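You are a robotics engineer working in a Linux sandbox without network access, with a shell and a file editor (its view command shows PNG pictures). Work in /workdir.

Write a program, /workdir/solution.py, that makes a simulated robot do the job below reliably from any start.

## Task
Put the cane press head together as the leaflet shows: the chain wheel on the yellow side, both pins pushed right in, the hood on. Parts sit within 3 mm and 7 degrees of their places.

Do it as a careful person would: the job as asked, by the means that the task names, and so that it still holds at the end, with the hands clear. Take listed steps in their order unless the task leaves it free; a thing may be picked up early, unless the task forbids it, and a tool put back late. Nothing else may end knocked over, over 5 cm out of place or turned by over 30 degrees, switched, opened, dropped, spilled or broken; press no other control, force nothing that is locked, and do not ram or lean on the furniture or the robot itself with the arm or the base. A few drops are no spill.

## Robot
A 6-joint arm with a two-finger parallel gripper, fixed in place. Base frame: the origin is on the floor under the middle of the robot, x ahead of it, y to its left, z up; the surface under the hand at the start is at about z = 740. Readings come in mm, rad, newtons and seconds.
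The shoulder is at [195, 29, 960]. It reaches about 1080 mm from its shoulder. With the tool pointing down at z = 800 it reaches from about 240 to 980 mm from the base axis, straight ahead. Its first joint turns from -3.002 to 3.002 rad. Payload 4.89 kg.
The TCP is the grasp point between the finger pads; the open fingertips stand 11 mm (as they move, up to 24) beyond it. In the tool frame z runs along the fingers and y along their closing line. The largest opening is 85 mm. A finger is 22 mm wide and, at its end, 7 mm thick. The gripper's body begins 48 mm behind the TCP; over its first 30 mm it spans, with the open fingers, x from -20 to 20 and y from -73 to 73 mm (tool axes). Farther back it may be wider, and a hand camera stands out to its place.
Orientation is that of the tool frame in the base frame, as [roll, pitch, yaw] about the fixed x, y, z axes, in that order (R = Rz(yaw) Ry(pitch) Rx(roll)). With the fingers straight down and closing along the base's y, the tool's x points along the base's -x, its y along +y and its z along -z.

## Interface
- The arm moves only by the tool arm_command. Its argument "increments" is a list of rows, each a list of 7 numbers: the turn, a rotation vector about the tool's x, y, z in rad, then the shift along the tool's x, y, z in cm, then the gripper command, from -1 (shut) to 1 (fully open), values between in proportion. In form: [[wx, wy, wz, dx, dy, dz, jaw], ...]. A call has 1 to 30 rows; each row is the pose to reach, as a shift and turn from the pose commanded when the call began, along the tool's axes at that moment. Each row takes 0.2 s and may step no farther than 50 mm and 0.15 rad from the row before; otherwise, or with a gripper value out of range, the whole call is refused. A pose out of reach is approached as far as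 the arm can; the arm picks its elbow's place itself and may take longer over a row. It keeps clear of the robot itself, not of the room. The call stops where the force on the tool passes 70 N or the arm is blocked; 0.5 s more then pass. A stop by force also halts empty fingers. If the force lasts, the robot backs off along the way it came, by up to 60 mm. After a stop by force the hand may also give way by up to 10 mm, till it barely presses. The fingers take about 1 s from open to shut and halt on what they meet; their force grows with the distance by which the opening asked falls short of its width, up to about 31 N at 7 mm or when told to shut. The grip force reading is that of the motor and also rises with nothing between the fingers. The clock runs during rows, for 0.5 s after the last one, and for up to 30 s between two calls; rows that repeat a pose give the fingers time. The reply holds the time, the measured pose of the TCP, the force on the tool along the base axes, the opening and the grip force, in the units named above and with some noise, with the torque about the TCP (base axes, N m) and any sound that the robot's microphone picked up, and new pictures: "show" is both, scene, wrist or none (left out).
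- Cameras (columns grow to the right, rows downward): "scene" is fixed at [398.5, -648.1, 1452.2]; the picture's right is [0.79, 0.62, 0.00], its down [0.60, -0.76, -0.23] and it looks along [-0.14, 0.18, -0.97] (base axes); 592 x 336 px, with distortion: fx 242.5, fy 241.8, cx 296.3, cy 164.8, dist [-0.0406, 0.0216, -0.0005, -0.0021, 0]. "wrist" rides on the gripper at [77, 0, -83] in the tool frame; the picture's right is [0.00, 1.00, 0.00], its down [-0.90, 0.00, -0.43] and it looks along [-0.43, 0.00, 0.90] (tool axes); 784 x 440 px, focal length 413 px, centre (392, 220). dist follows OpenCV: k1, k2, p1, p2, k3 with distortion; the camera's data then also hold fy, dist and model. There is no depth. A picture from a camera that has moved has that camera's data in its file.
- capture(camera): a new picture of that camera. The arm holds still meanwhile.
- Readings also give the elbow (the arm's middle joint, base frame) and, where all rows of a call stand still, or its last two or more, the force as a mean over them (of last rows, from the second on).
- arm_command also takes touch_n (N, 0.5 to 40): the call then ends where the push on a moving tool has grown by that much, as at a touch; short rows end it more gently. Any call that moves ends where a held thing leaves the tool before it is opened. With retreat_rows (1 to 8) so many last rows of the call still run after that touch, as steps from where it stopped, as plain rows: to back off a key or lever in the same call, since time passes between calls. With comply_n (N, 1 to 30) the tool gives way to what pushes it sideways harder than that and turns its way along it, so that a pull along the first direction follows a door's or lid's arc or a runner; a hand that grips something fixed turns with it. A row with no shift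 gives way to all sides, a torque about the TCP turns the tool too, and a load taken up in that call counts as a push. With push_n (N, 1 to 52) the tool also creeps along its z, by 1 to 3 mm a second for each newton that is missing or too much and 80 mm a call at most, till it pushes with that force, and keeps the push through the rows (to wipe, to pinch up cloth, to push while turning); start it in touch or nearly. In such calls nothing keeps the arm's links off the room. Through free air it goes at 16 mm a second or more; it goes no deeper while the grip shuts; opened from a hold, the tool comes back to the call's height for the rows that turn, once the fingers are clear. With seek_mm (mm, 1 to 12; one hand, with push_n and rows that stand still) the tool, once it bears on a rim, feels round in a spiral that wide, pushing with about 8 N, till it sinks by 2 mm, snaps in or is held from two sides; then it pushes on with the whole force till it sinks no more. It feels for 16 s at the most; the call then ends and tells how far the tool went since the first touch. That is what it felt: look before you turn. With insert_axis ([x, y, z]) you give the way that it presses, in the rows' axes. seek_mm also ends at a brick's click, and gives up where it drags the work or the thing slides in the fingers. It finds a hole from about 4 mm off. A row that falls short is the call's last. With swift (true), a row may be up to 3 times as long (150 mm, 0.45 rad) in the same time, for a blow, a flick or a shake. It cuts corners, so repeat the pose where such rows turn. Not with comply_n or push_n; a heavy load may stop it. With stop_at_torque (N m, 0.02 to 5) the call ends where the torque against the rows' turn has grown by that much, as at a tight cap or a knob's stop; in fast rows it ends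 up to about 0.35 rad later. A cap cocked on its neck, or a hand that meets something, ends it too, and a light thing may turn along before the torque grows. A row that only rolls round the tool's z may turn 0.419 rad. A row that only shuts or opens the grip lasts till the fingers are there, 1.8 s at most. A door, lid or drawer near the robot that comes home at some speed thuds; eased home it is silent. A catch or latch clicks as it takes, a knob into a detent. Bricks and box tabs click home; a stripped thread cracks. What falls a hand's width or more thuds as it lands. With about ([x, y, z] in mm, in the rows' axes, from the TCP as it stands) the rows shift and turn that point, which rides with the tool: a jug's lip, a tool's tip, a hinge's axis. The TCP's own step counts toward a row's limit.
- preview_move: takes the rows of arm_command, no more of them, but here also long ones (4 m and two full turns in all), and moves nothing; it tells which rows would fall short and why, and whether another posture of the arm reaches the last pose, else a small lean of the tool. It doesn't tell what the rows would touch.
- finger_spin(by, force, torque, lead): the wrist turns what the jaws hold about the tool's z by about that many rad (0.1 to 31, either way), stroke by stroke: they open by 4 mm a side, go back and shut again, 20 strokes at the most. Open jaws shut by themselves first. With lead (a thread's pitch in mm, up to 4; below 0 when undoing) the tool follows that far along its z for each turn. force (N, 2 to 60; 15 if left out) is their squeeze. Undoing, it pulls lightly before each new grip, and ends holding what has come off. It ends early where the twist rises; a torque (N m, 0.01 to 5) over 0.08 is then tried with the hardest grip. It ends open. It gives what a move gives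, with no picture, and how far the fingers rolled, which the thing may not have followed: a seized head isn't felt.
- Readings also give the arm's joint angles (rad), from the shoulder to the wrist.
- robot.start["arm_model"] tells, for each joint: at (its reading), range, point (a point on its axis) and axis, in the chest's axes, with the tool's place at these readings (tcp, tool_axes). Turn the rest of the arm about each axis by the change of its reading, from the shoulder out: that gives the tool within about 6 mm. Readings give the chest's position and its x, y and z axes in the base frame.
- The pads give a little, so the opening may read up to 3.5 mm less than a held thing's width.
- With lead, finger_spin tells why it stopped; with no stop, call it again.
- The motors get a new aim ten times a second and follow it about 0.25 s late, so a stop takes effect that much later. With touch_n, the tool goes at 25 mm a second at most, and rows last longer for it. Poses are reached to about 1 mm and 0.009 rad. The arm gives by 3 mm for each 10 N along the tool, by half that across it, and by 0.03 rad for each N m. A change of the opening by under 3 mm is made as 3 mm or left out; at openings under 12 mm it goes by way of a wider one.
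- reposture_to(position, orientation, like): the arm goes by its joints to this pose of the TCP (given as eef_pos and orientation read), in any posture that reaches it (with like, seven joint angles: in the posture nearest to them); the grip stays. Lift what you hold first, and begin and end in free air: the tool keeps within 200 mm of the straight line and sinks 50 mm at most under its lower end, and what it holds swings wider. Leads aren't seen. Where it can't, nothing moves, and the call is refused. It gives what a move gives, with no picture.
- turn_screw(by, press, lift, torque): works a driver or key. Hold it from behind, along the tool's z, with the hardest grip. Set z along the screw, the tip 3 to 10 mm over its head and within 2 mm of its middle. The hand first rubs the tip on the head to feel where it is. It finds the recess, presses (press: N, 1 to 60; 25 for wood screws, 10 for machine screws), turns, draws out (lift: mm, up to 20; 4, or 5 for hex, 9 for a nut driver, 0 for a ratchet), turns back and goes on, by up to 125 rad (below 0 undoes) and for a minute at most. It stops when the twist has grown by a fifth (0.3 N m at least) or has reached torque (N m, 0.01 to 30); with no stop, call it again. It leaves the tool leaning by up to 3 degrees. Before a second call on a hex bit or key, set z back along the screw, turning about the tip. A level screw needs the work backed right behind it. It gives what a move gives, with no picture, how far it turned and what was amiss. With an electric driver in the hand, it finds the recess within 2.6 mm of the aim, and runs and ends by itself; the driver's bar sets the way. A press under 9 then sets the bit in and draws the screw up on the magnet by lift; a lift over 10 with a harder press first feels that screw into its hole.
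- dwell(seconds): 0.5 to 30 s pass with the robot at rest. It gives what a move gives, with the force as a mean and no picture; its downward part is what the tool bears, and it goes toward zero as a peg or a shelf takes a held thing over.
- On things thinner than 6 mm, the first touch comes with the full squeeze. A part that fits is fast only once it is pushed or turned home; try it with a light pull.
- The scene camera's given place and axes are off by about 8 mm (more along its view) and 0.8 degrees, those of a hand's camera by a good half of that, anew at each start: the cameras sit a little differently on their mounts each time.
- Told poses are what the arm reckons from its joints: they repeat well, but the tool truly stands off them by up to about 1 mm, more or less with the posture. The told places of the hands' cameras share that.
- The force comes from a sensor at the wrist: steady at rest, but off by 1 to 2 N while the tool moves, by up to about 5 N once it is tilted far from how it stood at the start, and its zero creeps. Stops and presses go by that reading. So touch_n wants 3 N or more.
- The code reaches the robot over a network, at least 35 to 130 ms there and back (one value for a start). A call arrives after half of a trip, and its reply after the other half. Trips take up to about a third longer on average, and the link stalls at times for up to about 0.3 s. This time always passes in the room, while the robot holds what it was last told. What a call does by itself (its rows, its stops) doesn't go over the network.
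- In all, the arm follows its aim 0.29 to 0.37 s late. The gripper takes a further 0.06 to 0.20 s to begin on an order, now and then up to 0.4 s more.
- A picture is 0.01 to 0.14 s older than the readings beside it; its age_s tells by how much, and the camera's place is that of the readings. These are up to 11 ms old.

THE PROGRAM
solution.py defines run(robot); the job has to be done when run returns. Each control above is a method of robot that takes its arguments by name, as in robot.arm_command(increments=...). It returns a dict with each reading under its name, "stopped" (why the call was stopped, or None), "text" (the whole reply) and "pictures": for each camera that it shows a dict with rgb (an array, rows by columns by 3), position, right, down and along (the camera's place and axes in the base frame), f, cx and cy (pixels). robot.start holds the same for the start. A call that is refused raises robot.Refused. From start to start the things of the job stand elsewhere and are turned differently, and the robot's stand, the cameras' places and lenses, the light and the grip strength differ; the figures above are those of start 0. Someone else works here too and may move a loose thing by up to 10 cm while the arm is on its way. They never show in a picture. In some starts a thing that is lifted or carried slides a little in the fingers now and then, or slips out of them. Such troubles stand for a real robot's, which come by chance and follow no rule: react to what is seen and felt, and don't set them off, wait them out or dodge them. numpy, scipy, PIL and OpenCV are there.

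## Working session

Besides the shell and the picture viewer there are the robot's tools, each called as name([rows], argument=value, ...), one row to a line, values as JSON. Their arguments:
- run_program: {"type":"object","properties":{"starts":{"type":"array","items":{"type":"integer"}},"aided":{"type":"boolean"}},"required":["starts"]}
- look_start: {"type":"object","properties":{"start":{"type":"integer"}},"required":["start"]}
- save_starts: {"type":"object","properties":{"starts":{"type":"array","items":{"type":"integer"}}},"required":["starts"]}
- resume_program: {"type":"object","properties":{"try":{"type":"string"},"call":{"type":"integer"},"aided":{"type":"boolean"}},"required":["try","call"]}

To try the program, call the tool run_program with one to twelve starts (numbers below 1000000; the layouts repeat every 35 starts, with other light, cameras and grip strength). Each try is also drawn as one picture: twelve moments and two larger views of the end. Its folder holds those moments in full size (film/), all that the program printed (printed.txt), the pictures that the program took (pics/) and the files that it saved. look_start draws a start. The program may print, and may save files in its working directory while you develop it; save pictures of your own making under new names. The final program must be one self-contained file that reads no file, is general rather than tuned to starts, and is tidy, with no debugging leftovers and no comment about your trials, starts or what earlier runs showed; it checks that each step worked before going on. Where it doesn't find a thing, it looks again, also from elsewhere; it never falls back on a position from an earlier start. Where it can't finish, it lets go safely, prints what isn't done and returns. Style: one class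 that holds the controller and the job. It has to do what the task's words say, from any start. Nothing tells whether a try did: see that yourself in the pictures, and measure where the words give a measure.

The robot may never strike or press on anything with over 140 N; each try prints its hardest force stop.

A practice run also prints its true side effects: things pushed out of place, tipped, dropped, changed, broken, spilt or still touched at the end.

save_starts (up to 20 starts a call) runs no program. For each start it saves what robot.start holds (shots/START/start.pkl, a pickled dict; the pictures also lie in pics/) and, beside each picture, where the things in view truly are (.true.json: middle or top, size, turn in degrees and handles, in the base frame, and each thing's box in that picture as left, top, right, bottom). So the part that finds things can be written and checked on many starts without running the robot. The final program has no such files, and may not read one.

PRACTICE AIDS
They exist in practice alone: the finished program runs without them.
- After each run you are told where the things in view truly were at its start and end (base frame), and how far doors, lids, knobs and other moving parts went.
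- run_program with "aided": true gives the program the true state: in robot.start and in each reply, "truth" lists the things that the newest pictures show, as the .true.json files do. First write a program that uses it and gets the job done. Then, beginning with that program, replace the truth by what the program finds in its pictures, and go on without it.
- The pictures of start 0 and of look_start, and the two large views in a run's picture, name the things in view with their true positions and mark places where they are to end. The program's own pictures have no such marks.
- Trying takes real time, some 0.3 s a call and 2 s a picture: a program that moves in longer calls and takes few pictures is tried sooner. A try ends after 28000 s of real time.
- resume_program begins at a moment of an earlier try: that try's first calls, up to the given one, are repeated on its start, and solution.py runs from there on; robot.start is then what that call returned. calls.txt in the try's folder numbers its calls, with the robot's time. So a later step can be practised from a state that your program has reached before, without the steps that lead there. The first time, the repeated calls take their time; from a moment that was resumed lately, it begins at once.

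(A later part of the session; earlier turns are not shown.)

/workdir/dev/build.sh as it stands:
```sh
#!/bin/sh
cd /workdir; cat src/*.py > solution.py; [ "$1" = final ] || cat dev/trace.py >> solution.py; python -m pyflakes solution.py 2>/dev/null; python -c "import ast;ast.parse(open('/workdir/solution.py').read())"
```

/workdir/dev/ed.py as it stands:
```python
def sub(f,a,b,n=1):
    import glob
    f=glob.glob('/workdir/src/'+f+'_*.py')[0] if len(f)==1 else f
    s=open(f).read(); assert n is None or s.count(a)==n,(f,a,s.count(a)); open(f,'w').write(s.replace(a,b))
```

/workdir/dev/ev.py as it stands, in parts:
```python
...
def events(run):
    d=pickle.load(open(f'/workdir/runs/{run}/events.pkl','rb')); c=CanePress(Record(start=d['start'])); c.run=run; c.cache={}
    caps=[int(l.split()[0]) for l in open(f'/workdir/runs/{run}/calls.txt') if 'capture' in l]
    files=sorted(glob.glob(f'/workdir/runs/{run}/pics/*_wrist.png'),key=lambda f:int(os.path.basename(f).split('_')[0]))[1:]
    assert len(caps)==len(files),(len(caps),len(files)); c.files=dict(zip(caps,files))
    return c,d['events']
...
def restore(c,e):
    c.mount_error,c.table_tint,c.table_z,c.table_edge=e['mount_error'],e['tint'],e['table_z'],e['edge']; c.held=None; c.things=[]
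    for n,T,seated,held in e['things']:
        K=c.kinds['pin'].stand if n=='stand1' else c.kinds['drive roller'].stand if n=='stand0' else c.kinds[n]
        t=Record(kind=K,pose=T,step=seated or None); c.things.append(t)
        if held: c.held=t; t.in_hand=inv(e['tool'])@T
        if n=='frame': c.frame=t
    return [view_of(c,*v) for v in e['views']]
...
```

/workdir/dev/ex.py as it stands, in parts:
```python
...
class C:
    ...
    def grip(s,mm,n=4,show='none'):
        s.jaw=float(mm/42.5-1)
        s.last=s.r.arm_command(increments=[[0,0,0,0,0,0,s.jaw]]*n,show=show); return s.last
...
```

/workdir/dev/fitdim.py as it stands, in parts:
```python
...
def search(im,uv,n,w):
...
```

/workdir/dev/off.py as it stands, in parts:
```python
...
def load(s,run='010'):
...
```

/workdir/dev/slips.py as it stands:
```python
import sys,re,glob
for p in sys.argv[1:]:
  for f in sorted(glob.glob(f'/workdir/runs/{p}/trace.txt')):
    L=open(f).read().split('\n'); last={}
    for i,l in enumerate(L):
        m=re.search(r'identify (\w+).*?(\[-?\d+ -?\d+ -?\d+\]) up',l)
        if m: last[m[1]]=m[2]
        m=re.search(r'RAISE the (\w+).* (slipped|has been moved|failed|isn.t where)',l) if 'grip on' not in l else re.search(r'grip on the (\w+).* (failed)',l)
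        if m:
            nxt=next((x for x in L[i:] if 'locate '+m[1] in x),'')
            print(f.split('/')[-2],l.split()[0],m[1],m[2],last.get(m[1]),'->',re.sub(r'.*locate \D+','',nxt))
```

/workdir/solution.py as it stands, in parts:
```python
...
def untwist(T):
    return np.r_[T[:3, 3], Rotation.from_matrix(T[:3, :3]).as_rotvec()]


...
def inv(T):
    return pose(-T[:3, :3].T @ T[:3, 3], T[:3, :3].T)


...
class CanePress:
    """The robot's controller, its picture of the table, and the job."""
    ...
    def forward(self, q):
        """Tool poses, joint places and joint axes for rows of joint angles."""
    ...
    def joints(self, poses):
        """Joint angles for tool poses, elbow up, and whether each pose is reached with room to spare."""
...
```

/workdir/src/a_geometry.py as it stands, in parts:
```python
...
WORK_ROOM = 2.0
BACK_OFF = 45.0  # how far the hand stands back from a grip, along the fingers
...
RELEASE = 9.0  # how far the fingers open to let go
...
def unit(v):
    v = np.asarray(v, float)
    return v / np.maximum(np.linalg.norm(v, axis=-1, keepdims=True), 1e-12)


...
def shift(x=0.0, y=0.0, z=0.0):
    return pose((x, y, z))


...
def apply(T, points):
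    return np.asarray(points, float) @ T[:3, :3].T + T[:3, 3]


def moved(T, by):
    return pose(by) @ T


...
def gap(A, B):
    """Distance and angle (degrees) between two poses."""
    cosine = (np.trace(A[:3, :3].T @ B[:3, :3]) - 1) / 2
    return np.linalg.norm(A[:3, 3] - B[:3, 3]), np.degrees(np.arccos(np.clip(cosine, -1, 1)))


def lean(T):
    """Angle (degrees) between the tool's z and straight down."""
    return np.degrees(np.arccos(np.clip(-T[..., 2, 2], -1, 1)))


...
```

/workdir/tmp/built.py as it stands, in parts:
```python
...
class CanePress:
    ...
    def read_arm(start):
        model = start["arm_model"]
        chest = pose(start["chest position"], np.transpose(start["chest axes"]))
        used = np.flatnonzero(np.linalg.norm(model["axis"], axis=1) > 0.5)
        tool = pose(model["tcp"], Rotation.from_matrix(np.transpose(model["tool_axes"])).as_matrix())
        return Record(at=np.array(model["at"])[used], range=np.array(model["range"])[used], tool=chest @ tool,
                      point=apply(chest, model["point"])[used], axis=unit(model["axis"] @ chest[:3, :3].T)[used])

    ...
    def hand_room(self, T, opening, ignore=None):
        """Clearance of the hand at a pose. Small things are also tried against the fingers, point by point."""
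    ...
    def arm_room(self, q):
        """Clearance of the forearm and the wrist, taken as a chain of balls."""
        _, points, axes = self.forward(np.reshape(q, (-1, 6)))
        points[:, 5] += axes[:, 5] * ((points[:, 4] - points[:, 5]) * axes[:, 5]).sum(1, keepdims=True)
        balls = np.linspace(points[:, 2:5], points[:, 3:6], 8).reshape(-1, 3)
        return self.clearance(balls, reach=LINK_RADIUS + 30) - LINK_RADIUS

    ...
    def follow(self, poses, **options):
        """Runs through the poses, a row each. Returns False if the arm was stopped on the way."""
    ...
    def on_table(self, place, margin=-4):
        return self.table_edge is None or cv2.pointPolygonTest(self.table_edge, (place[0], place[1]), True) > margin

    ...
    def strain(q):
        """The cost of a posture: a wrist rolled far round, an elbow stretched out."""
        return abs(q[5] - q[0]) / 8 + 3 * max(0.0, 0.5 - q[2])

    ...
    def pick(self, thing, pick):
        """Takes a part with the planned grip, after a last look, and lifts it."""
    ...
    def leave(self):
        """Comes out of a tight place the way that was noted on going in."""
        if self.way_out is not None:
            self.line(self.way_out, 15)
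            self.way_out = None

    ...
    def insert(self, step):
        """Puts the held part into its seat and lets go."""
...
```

```bash
cd /workdir; cat src/*.py > solution.py; cat >> solution.py <<'E'


def run(robot):
    import re
    c = CanePress(robot)
    q0 = c.joints(c.aim)[0][0]
    print('q0', q0.round(2))
    def probe(tag, base, j, end, n=16):
        base = np.array(base, float); far = base.copy(); far[j] = end
        q = np.vstack([np.linspace(q0, base, 7)[1:], np.linspace(base, far, n + 1)[1:]])
        rows = [untwist(inv(c.aim) @ T) for T in c.forward(q)[0]]
        try: r = robot.preview_move(increments=[[float(v) for v in (*w[3:], *w[:3] / 10, 1)] for w in rows])
        except robot.Refused as e: print(tag, 'refused', e); return
        t = r['text']; m = re.search(r'row (\d+)', t)
        print(tag, base.round(2), 'j', j, '->', q[int(m[1]) - 1][j].round(2) if m else None, '|', t[:230 if tag == 'first' else 130].replace('\n', ' '))
    probe('first', [-1.5, .52, 2.06, 2.75, .64, -1.36], 0, -2.3)
    for q2, q3 in ((0, 1.8), (.25, 1.9), (.52, 2.06), (.52, 1.4), (.8, 1.5), (1.1, .8)):
        probe('q1-', [-1.5, q2, q3, np.pi * 1.1384 - q2 - q3 + 0.0, 1.57, -1.36], 0, -2.3)
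    for q2, q3 in ((.25, 1.9), (.8, 1.5)):
        probe('q1+', [0.9, q2, q3, np.pi * 1.1384 - q2 - q3, 1.57, 0], 0, 2.3)
    for q5 in (.4, .8, 1.57, 2.3, 2.7):
        for q6 in (-1.57, 0, 1.57, 3):
            probe('q4+', [-1.0, .5, 1.5, 2.4, q5, q6], 3, 4.0)
            probe('q4-', [-1.0, .5, 1.5, 1.2, q5, q6], 3, -.4)
E
```

```text
(no output)
```

run_program(starts=[114], aided=true)

```text
start 114: the program ran to its end; ended at 6 s after 49 calls; force stops 0; side effects: none; picture: runs/021_start114/film.png
truly, at the start (base frame, mm): cane press frame middle [644.0, -389.0, 823.0], turned -135.0 degrees; bronze bearing middle [512.0, -283.0, 751.0], turned 149.0 degrees; bronze bearing middle [603.0, -294.0, 751.0], turned -85.0 degrees; nylon bearing middle [721.0, -461.0, 761.0], turned 163.0 degrees; nylon bearing middle [932.0, -283.0, 753.0], turned -82.0 degrees; cap bearing middle [658.0, -117.0, 768.0], turned -48.0 degrees; cap bearing middle [856.0, -311.0, 768.0], turned -171.0 degrees; juice pan middle [906.0, -37.0, 756.0], turned -35.0 degrees; locking pin middle [739.0, -135.0, 769.0], turned -130.0 degrees; locking pin middle [701.0, -182.0, 769.0], turned -130.0 degrees; drive roller middle [415.0, -594.0, 778.0], turned -45.0 degrees; plain roller middle [480.0, -654.0, 778.0], turned -45.0 degrees; roller hood middle [317.0, -493.0, 769.0], turned -115.0 degrees
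truly, at the end (base frame, mm): cane press frame middle [644.0, -389.0, 823.0], turned -135.0 degrees; bronze bearing middle [512.0, -283.0, 751.0], turned 149.0 degrees; bronze bearing middle [603.0, -294.0, 751.0], turned -85.0 degrees; nylon bearing middle [721.0, -461.0, 761.0], turned 163.0 degrees; nylon bearing middle [932.0, -283.0, 753.0], turned -82.0 degrees; cap bearing middle [658.0, -117.0, 768.0], turned -48.0 degrees; cap bearing middle [856.0, -311.0, 768.0], turned -171.0 degrees; juice pan middle [906.0, -37.0, 756.0], turned -35.0 degrees; locking pin middle [739.0, -135.0, 769.0], turned -130.0 degrees; locking pin middle [701.0, -182.0, 769.0], turned -130.0 degrees; drive roller middle [415.0, -594.0, 778.0], turned -45.0 degrees; plain roller middle [480.0, -654.0, 778.0], turned -45.0 degrees; roller hood middle [317.0, -493.0, 769.0], turned -115.0 degrees
3  -1.57] j 3 -> -0.0 | would fall short: row 18, 19, 20, 21, 22 (row 18: the arm would meet the robot's body; short by 23.0 mm and 0.105 rad; no clear po
q4+ [-1.   0.5  1.5  2.4  2.3  0. ] j 3 -> None | every row is in reach
q4- [-1.   0.5  1.5  1.2  2.3  0. ] j 3 -> -0.3 | would fall short: row 21, 22 (row 21: the arm would meet the robot's body; short by 21.0 mm and 0.105 rad; no clear posture reache
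q4+ [-1.    0.5   1.5   2.4   2.3   1.57] j 3 -> 3.4 | would fall short: row 16, 17, 18, 19, 20, 21, 22 (row 16: joint 3 at its end (1 is at the shoulder); short by 11.0 mm and 3.124 ra
q4- [-1.    0.5   1.5   1.2   2.3   1.57] j 3 -> -0.0 | would fall short: row 18, 19, 20, 21, 22 (row 18: the arm would meet the robot's body; short by 23.0 mm and 0.105 rad; no clear po
q4+ [-1.   0.5  1.5  2.4  2.3  3. ] j 3 -> 2.28 | would fall short: row 5, 6, 7, 8, 9, 10, 11, 12, 13, 14, 15, 16, 17, 18, 19, 20, 21, 22 (row 5: joint 6 at its end (1 is at the sh
q4- [-1.   0.5  1.5  1.2  2.3  3. ] j 3 -> 1.2 | would fall short: row 6, 7, 8, 9, 10, 11, 12, 13, 14, 15, 16, 17, 18, 19, 20, 21, 22 (row 6: joint 6 at its end (1 is at the shoul
q4+ [-1.    0.5   1.5   2.4   2.7  -1.57] j 3 -> 2.4 | would fall short: row 6, 7, 8, 9, 10, 11, 12, 13, 14, 15, 16, 17, 18, 19, 20, 21, 22 (row 6: the arm would meet the robot's body; 
q4- [-1.    0.5   1.5   1.2   2.7  -1.57] j 3 -> 0.8 | would fall short: row 10, 11, 12, 13, 14, 15, 16, 17, 18, 19, 20, 21, 22 (row 10: the arm would meet the robot's body; short by 4.
q4+ [-1.   0.5  1.5  2.4  2.7  0. ] j 3 -> None | every row is in reach
q4- [-1.   0.5  1.5  1.2  2.7  0. ] j 3 -> -0.4 | would fall short: row 22 (row 22: the arm would meet the robot's body; short by 15.0 mm and 0.105 rad; no clear posture reaches th
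q4+ [-1.    0.5   1.5   2.4   2.7   1.57] j 3 -> 2.4 | would fall short: row 6, 7, 8, 9, 10, 11, 12, 13, 14, 15, 16, 17, 18, 19, 20, 21, 22 (row 6: the arm would meet the robot's body; 
q4- [-1.    0.5   1.5   1.2   2.7   1.57] j 3 -> 0.7 | would fall short: row 11, 12, 13, 14, 15, 16, 17, 18, 19, 20, 21, 22 (row 11: the arm would meet the robot's body; short by 16.0 m
q4+ [-1.   0.5  1.5  2.4  2.7  3. ] j 3 -> 2.28 | would fall short: row 5, 6, 7, 8, 9, 10, 11, 12, 13, 14, 15, 16, 17, 18, 19, 20, 21, 22 (row 5: joint 6 at its end (1 is at the sh
q4- [-1.   0.5  1.5  1.2  2.7  3. ] j 3 -> 1.2 | would fall short: row 6, 7, 8, 9, 10, 11, 12, 13, 14, 15, 16, 17, 18, 19, 20, 21, 22 (row 6: joint 6 at its end (1 is at the shoul
```

```bash
cd /workdir; sed -E 's/would fall short: row [0-9, ]+ \(row [0-9]+: //; s/ +/ /g; s/; short.*//' runs/021_start114/printed.txt | cut -c1-120
```

```text
q0 [-0.58 -0.01 1.66 1.65 1.57 -0.58]
first [-1.5 0.52 2.06 2.75 0.64 -1.36] j 0 -> -1.95 | the arm would meet the robot's body
q1- [-1.5 0. 1.8 1.78 1.57 -1.36] j 0 -> -2.05 | the arm would meet the robot's body
q1- [-1.5 0.25 1.9 1.43 1.57 -1.36] j 0 -> -2.0 | the arm would meet the robot's body
q1- [-1.5 0.52 2.06 1. 1.57 -1.36] j 0 -> -1.95 | the arm would meet the robot's body
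q1- [-1.5 0.52 1.4 1.66 1.57 -1.36] j 0 -> -2.0 | the arm would meet the robot's body
q1- [-1.5 0.8 1.5 1.28 1.57 -1.36] j 0 -> -2.15 | the arm would meet the robot's body
q1- [-1.5 1.1 0.8 1.68 1.57 -1.36] j 0 -> None | every row is in reach
q1+ [0.9 0.25 1.9 1.43 1.57 0. ] j 0 -> 2.21 | the arm would meet the robot's body
q1+ [0.9 0.8 1.5 1.28 1.57 0. ] j 0 -> 2.21 | the arm would meet the robot's body
q4+ [-1. 0.5 1.5 2.4 0.4 -1.57] j 3 -> None | every row is in reach
q4- [-1. 0.5 1.5 1.2 0.4 -1.57] j 3 -> None | every row is in reach
q4+ [-1. 0.5 1.5 2.4 0.4 0. ] j 3 -> None | every row is in reach
q4- [-1. 0.5 1.5 1.2 0.4 0. ] j 3 -> None | every row is in reach
q4+ [-1. 0.5 1.5 2.4 0.4 1.57] j 3 -> None | every row is in reach
q4- [-1. 0.5 1.5 1.2 0.4 1.57] j 3 -> 1.1 | joint 6 at its end (1 is at the shoulder
q4+ [-1. 0.5 1.5 2.4 0.4 3. ] j 3 -> 2.28 | joint 6 at its end (1 is at the shoulder)
q4- [-1. 0.5 1.5 1.2 0.4 3. ] j 3 -> 1.28 | joint 6 at its end (1 is at the sh
q4+ [-1. 0.5 1.5 2.4 0.8 -1.57] j 3 -> None | every row is in reach
q4- [-1. 0.5 1.5 1.2 0.8 -1.57] j 3 -> None | every row is in reach
q4+ [-1. 0.5 1.5 2.4 0.8 0. ] j 3 -> None | every row is in reach
q4- [-1. 0.5 1.5 1.2 0.8 0. ] j 3 -> None | every row is in reach
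q4+ [-1. 0.5 1.5 2.4 0.8 1.57] j 3 -> None | every row is in reach
q4- [-1. 0.5 1.5 1.2 0.8 1.57] j 3 -> 0.7 | joint 6 at its end (1 is at the shoulder)
q4+ [-1. 0.5 1.5 2.4 0.8 3. ] j 3 -> 2.28 | joint 6 at its end (1 is at the sh
q4- [-1. 0.5 1.5 1.2 0.8 3. ] j 3 -> 1.28 | joint 6 at its end (1 is at the sh
q4+ [-1. 0.5 1.5 2.4 1.57 -1.57] j 3 -> None | every row is in reach
q4- [-1. 0.5 1.5 1.2 1.57 -1.57] j 3 -> None | every row is in reach
q4+ [-1. 0.5 1.5 2.4 1.57 0. ] j 3 -> None | every row is in reach
q4- [-1. 0.5 1.5 1.2 1.57 0. ] j 3 -> None | every row is in reach
q4+ [-1. 0.5 1.5 2.4 1.57 1.57] j 3 -> None | every row is in reach
q4- [-1. 0.5 1.5 1.2 1.57 1.57] j 3 -> None | every row is in reach
q4+ [-1. 0.5 1.5 2.4 1.57 3. ] j 3 -> 2.28 | joint 6 at its end (1 is at the sh
q4- [-1. 0.5 1.5 1.2 1.57 3. ] j 3 -> 1.28 | joint 6 at its end (1 is at the sh
q4+ [-1. 0.5 1.5 2.4 2.3 -1.57] j 3 -> None | every row is in reach
q4- [-1. 0.5 1.5 1.2 2.3 -1.57] j 3 -> -0.0 | the arm would meet the robot's body
q4+ [-1. 0.5 1.5 2.4 2.3 0. ] j 3 -> None | every row is in reach
q4- [-1. 0.5 1.5 1.2 2.3 0. ] j 3 -> -0.3 | the arm would meet the robot's body
q4+ [-1. 0.5 1.5 2.4 2.3 1.57] j 3 -> 3.4 | joint 3 at its end (1 is at the shoulder)
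q4- [-1. 0.5 1.5 1.2 2.3 1.57] j 3 -> -0.0 | the arm would meet the robot's body
q4+ [-1. 0.5 1.5 2.4 2.3 3. ] j 3 -> 2.28 | joint 6 at its end (1 is at the sh
q4- [-1. 0.5 1.5 1.2 2.3 3. ] j 3 -> 1.2 | joint 6 at its end (1 is at the shoul
q4+ [-1. 0.5 1.5 2.4 2.7 -1.57] j 3 -> 2.4 | the arm would meet the robot's body; 
q4- [-1. 0.5 1.5 1.2 2.7 -1.57] j 3 -> 0.8 | the arm would meet the robot's body
q4+ [-1. 0.5 1.5 2.4 2.7 0. ] j 3 -> None | every row is in reach
q4- [-1. 0.5 1.5 1.2 2.7 0. ] j 3 -> -0.4 | the arm would meet the robot's body
q4+ [-1. 0.5 1.5 2.4 2.7 1.57] j 3 -> 2.4 | the arm would meet the robot's body; 
q4- [-1. 0.5 1.5 1.2 2.7 1.57] j 3 -> 0.7 | the arm would meet the robot's body
q4+ [-1. 0.5 1.5 2.4 2.7 3. ] j 3 -> 2.28 | joint 6 at its end (1 is at the sh
q4- [-1. 0.5 1.5 1.2 2.7 3. ] j 3 -> 1.2 | joint 6 at its end (1 is at the shoul
```

```bash
cd /workdir; export OMP_NUM_THREADS=1 OPENBLAS_NUM_THREADS=1; python3 dev/slips.py '01[3-69]*' '020*' | grep slipped | cut -c1-150; cat > tmp/q9.py <<'E'
import sys; sys.path.insert(0,'/workdir/dev')
from ev import *
np.set_printoptions(precision=2,suppress=True,linewidth=200)
c=None; Q=[]; N=[]; ED=[]
for f in sorted(glob.glob('/workdir/runs/0[12]*/events.pkl')):
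    d=pickle.load(open(f,'rb')); E=d['events']
    if c is None: c=CanePress(Record(start=d['start']))
    c.arm=c.read_arm(d['start']); T=np.array([e['tool'] for e in E]); Q.append(c.joints(T)[0]); N+=[(f.split('/')[-2],e['call'],e['where']) for e in E]
    ED+=[(cv2.pointPolygonTest(e['edge'],tuple(e['pose'][:2,3]),True),e['kind']) for e in E if e['where']=='pick' and e['edge'] is not None]
Q=np.vstack(Q); print(np.percentile(Q,[0,.1,1,99,99.9,100],axis=0))
seen=set()
for i in np.argsort(Q[:,0]):
    if N[i][0] not in seen and len(seen)<6: seen.add(N[i][0]); print(N[i],Q[i])
for k in sorted({k for _,k in ED}): print(k,np.percentile([d for d,kk in ED if kk==k],[0,5,10,25,50]).round())
E
python3 tmp/q9.py
```

```text
013_start2 58 bronze slipped [-372 210 11] -> 0.31 [-377 204 12] up[0.34 0.94 -0.04] | 0.31 [-461 97 15] up[0.00 0.92 -0.40]
013_start3 152 nylon slipped [-123 56 18] -> 0.58 [-441 -15 21] up[0.01 0.00 1.00]
013_start7 58 bronze slipped [-61 -217 11] -> 0.65 [-61 -216 11] up[-0.01 0.00 1.00] | 0.64 [-374 28 21] up[-0.00 -0.01 1.00]
013_start7 155 nylon slipped [-243 28 31] -> 0.69 [-391 -37 31] up[0.00 -0.01 -1.00] | 0.65 [-238 36 31] up[0.00 -0.00 1.00]
013_start7 191 nylon slipped [-390 -37 31] -> 0.63 [-238 36 31] up[-0.00 -0.00 -1.00] | 0.63 [-290 -55 31] up[0.00 -0.00 -1.00]
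013_start7 230 nylon slipped [-238 37 31] -> 0.64 [-290 -55 31] up[0.00 0.00 -1.00] | 0.61 [-120 -39 13] up[-1.00 -0.01 -0.00]
015_start16 122 bronze slipped [99 -159 11] -> 0.63 [50 -190 11] up[0.00 0.01 1.00]
015_start16 157 bronze slipped [50 -190 10] -> 0.63 [34 -180 12] up[-1.00 0.00 0.01]
015_start16 326 cap slipped [-229 -42 28] -> 0.75 [-206 -50 22] up[-1.00 0.01 0.00]
015_start18 121 bronze slipped [-393 189 10] -> 0.64 [-484 -14 10] up[-0.02 0.01 1.00]
015_start21 185 cap slipped [-136 -247 18] -> 0.67 [-106 -146 17] up[-0.01 0.01 -1.00] | 0.58 [-235 -10 28] up[-0.01 -0.01 1.00]
016_start19 204 cap slipped [-162 42 23] -> 0.59 [-126 44 17] up[-0.00 1.00 0.01]
016_start29 37 pan slipped [-417 -110 16] -> 0.72 [-418 -101 15] up[-0.04 -0.13 0.99]
016_start29 214 cap slipped [-79 -152 18] -> 0.59 [-336 22 28] up[0.01 0.00 1.00] | 0.56 [-60 -154 18] up[0.00 -0.00 1.00]
016_start30 37 pan slipped [-362 -235 20] -> 0.68 [-303 -150 20] up[0.00 0.01 1.00]
016_start30 256 cap slipped [-440 -138 18] -> 0.73 [-117 21 18] up[-0.93 0.37 -0.01] | 0.59 [-417 5 18] up[0.00 -0.01 1.00]
016_start31 267 hood slipped [173 -181 28] -> 0.57 [173 -182 27] up[-0.00 -0.01 1.00]
016_start33 307 hood slipped [189 -180 27] -> 0.59 [187 -181 29] up[-0.00 -0.00 1.00]
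016_start4 37 pan slipped [-306 -119 20] -> 0.65 [-289 -120 19] up[0.00 -0.03 1.00]
016_start4 113 bronze slipped [-75 -210 11] -> 0.65 [-70 -202 11] up[-0.00 0.01 1.00]
016_start4 207 nylon slipped [-428 -59 13] -> 0.58 [-427 -68 12] up[-1.00 0.00 -0.00]
019_start109 108 bronze slipped [-75 -210 11] -> 0.64 [-90 -191 10] up[-0.01 0.01 1.00]
019_start112 182 cap slipped [-89 -97 18] -> 0.59 [-115 -79 12] up[-1.00 -0.02 -0.00] | 0.48 [-354 -193 18] up[0.01 -0.00 1.00]
019_start112 217 cap slipped [-115 -79 13] -> 0.54 [-173 -43 22] up[-1.00 -0.01 -0.01] | 0.45 [-354 -193 17] up[0.00 -0.01 1.00]
019_start114 372 hood slipped [304 -157 28] -> 0.59 [216 -79 28] up[0.01 -0.00 1.00]
020_start110 77 bronze slipped [-358 125 11] -> 0.49 [-360 123 11] up[-0.01 0.02 1.00]
020_start110 235 cap slipped [-133 -233 23] -> 
020_start114 78 bronze slipped [18 -168 11] -> 0.58 [6 -119 11] up[0.00 -0.00 -1.00]
020_start117 279 hood slipped [207 -241 28] -> 0.57 [201 -251 26] up[0.04 -0.21 0.98]
[[-1.91 -0.08  0.2   0.76  0.94 -2.89]
 [-1.91 -0.02  0.22  1.17  1.19 -2.53]
 [-1.62  0.09  0.32  1.19  1.48 -2.14]
 [ 0.97  1.15  2.11  2.44  1.61  1.24]
 [ 1.3   1.29  2.37  3.13  1.99  2.21]
 [ 1.3   1.4   2.59  3.89  2.52  2.81]]
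('012_start3', 90, 'find_frame') [-1.91  0.7   0.78  1.31  1.59 -0.18]
('013_start11', 347, 'calibrate') [-1.91  0.69  0.78  1.3   1.59 -0.17]
('013_start3', 438, 'calibrate') [-1.91  0.69  0.78  1.31  1.6  -0.18]
('013_start13', 495, 'calibrate') [-1.91  0.69  0.77  1.29  1.6  -0.17]
('013_start5', 428, 'calibrate') [-1.91  0.7   0.78  1.3   1.6  -0.17]
('015_start19', 425, 'calibrate') [-1.91  0.69  0.78  1.3   1.6  -0.18]
bronze bearing [  2.  21.  31.  51. 116.]
cap bearing [  8.  21.  44.  85. 155.]
drive roller [182. 182. 184. 202. 209.]
hood [38. 53. 61. 68. 75.]
nylon bearing [ 19.  42.  63. 109. 197.]
pan [ 41.  50.  50.  67. 131.]
pin [71. 77. 81. 87. 95.]
plain roller [226. 269. 271. 289. 293.]
```

```bash
cd /workdir; export OMP_NUM_THREADS=1 OPENBLAS_NUM_THREADS=1; PYTHONPATH=dev python3 - <<'E'
from ed import sub
sub('a','''TRAVEL_ROOM = 20.0
''','''# Joint angles within which the arm meets neither the robot's mast nor itself, and keeps off its singular postures.
EASY_ANGLES = np.array([(-1.88, 2.05), (-np.inf, np.inf), (0.2, np.inf), (0.3, np.inf), (0.36, 2.5), (-np.inf, np.inf)])
TRAVEL_ROOM = 20.0
''')
sub('a','''HOVER = 10.0''','''INSHORE = 170.0  # how far in from the table's edge a part is brought before it is carried high
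HOVER = 10.0''')
sub('d','''        return Record(at=np.array(model["at"])[used], range=np.array(model["range"])[used], tool=chest @ tool,
''','''        limits = np.clip(np.array(model["range"])[used] + (0.15, -0.15), EASY_ANGLES[:, :1], EASY_ANGLES[:, 1:])
        return Record(at=np.array(model["at"])[used], limits=limits, tool=chest @ tool,
''')
sub('d','''        inside = ((q > self.arm.range[:, 0] + 0.15) & (q < self.arm.range[:, 1] - 0.15)).all(1)
        return q, inside & (np.abs(error).max(1) < 2e-3) & (q[:, 2] > 0.2) & (np.sin(q[:, 4]) > 0.35)
''','''        return q, ((q > self.arm.limits[:, 0]) & (q < self.arm.limits[:, 1])).all(1) & (np.abs(error).max(1) < 2e-3)
''')
sub('d','''        self.way_out = None
''','''        self.way_out = None
        self.goal = self.aim
        self.mishaps = []
''')
sub('d','''        ends = self.room(self.aim), self.room(T)
        best = None
''','''        self.goal, ends, best = T, (self.room(self.aim), self.room(T)), None
''')
sub('e','''    def on_table(self, place, margin=-4):
        return self.table_edge is None or cv2.pointPolygonTest(self.table_edge, (place[0], place[1]), True) > margin
''','''    def inshore(self, place):
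        """How far a place is in from the table's edge."""
        return np.inf if self.table_edge is None else cv2.pointPolygonTest(self.table_edge, (place[0], place[1]), True)
''')
sub('e','''if self.on_table(p) and''','''if self.inshore(p) > -4 and''')
sub('f','''        places = np.array([p for p in apply(self.frame.pose, grid)
                           if self.on_table(p, 30 + thing.kind.size / 2) and 420 < np.linalg.norm(p[:2]) < 850])
        room = np.full(len(places), 130.0)
''','''        places = np.array([p for p in apply(self.frame.pose, grid) if 420 < np.linalg.norm(p[:2]) < 850])
        room = np.minimum(130.0, [0.8 * self.inshore(p) for p in places])
''')
sub('f','''    def grips_in_reach(''','''    def mistrust(self, T):
        """The cost of going again to where moves have ended in a setback."""
        return 2 * sum(np.less(gap(S, T), (BACK_OFF + 15, 25)).all() for S in self.mishaps)

    def grips_in_reach(''')
sub('f','''        return [Record(grip=grip, tool=T, joints=joints, opening=None, cost=grip.cost + lean(T) / 30 + self.strain(joints))
''','''        return [Record(grip=grip, tool=T, joints=joints, opening=None,
                       cost=grip.cost + lean(T) / 30 + self.strain(joints) + self.mistrust(T))
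''')
sub('f','''            if self.hand_room(T, pick.grip.width + RELEASE, thing) > WORK_ROOM:
''','''            if not self.mistrust(T) and self.hand_room(T, pick.grip.width + RELEASE, thing) > WORK_ROOM:
''')
sub('h','''            print(f"Setback: {setback}.")
''','''            print(f"Setback: {setback}.")
            self.mishaps.append(self.goal)
''')
sub('h','''        self.leave()

    def grasp(self''','''        self.leave()
        self.draw_in()

    def draw_in(self):
        """Brings a part that was taken near the table's edge in over the table, as far as the way is clear."""
        place = self.aim[:3, 3]
        inward = unit(np.r_[np.subtract(cv2.minAreaRect(self.table_edge)[0], place[:2]), 0])
        for length, rise in itertools.product(np.arange(INSHORE - self.inshore(place), 25, -25), (30, 60)):
            shares = np.linspace(0, 1, 13)[1:]
            way = [moved(self.aim, share * length * inward + min(1, 2 * share) * rise * Z) for share in shares]
            q, reached = self.joints(way)
            if reached.all() and self.arm_room(q) > 10 and all(self.room(T) > 4 + 12 * k for k, T in zip(shares, way)):
                self.follow(way)
                return

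    def grasp(self''')
E
cat > tmp/q10.py <<'E'
import sys; sys.path.insert(0,'/workdir/dev')
from ev import *
np.set_printoptions(precision=0,suppress=True,linewidth=200)
rows=[]
for f in sorted(glob.glob('/workdir/runs/020*/events.pkl')):
    c,E=events(f.split('/')[-2]); out=[]
    for e in E:
        if e['where']!='pick' or e['tag']!='fit': continue
        e=dict(e,views=[]); restore(c,e); K=c.kinds[e['kind']]; me=min([t for t in c.things if t.kind is K],key=lambda t:gap(t.pose,e['pose'])[0])
        T=e['tool']@shift(z=45); me.in_hand=inv(T)@me.pose; c.held=me; c.aim=moved(T,30*Z); c.reply=dict(opening=26 if 'bear' in K.name or K.name=='hood' else 20 if K.name=='pin' else 56); path=[]; c.follow=lambda p,**k: path.extend(p) or True
        t=time.process_time(); c.draw_in(); t=time.process_time()-t; d=c.inshore(T[:3,3])
        if d<145: out.append('%s %d>%d'%(K.name[:3],d,c.inshore(path[-1][:3,3]) if path else d)); rows.append(t)
    print(c.run,' '.join(out[:14]))
print(np.percentile(rows,[50,100])*1000)
E
python3 tmp/q10.py
```

```text
020_start108 pan 142>157 bro 134>166 bro 103>144 nyl 107>107 nyl 135>166 pin 95>160 pin 92>155 hoo 72>153
020_start110 nyl 124>124 nyl 52>134 cap 12>132 cap 19>158
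020_start111 pan 42>138 bro 142>157 nyl 120>166 nyl 21>163 nyl 61>143 pin 93>160 pin 95>155 hoo 84>152
020_start114 bro 133>133 bro 61>169 bro 108>108 bro 102>158 bro 97>136 bro 103>161
020_start115 bro 89>141 nyl 115>115 cap 100>149 pin 77>159 pin 83>153 hoo 73>115
020_start116 pan 97>97 bro 143>160 bro 28>153 nyl 136>169 cap 43>133 pin 99>160 pin 92>153 hoo 72>145
020_start117 pan 47>134 bro 16>153 cap 141>166 pin 90>161 pin 85>155 hoo 42>147 hoo 33>148
020_start118 pan 141>168 bro 116>144 bro 4>147 nyl 64>125 cap 144>167 cap 74>133 pin 70>154 pin 76>148 hoo 127>156
020_start119 pan 70>70 bro 2>136 nyl 45>135 cap 139>158 cap 49>126 pin 76>151 pin 81>136 hoo 83>157
020_start120 bro 140>159 nyl 21>160 cap 111>169 pin 92>160 pin 92>154 hoo 74>144
020_start121 bro 33>94 pin 84>157 pin 88>151 hoo 100>148
020_start122 pan 59>94 pan 51>94 pin 93>159 pin 86>153 hoo 64>148
[ 20. 133.]
```

```bash
cd /workdir; export OMP_NUM_THREADS=1 OPENBLAS_NUM_THREADS=1; sed -i 's/25, -25), (30, 60))/25, -25), (45, 75))/' src/h_job.py; dev/build.sh; python3 -c "import solution"; python3 -m pyflakes solution.py 2>/dev/null | head; rm -rf runs/01[0-4]*/pics
```

```text
(no output)
```

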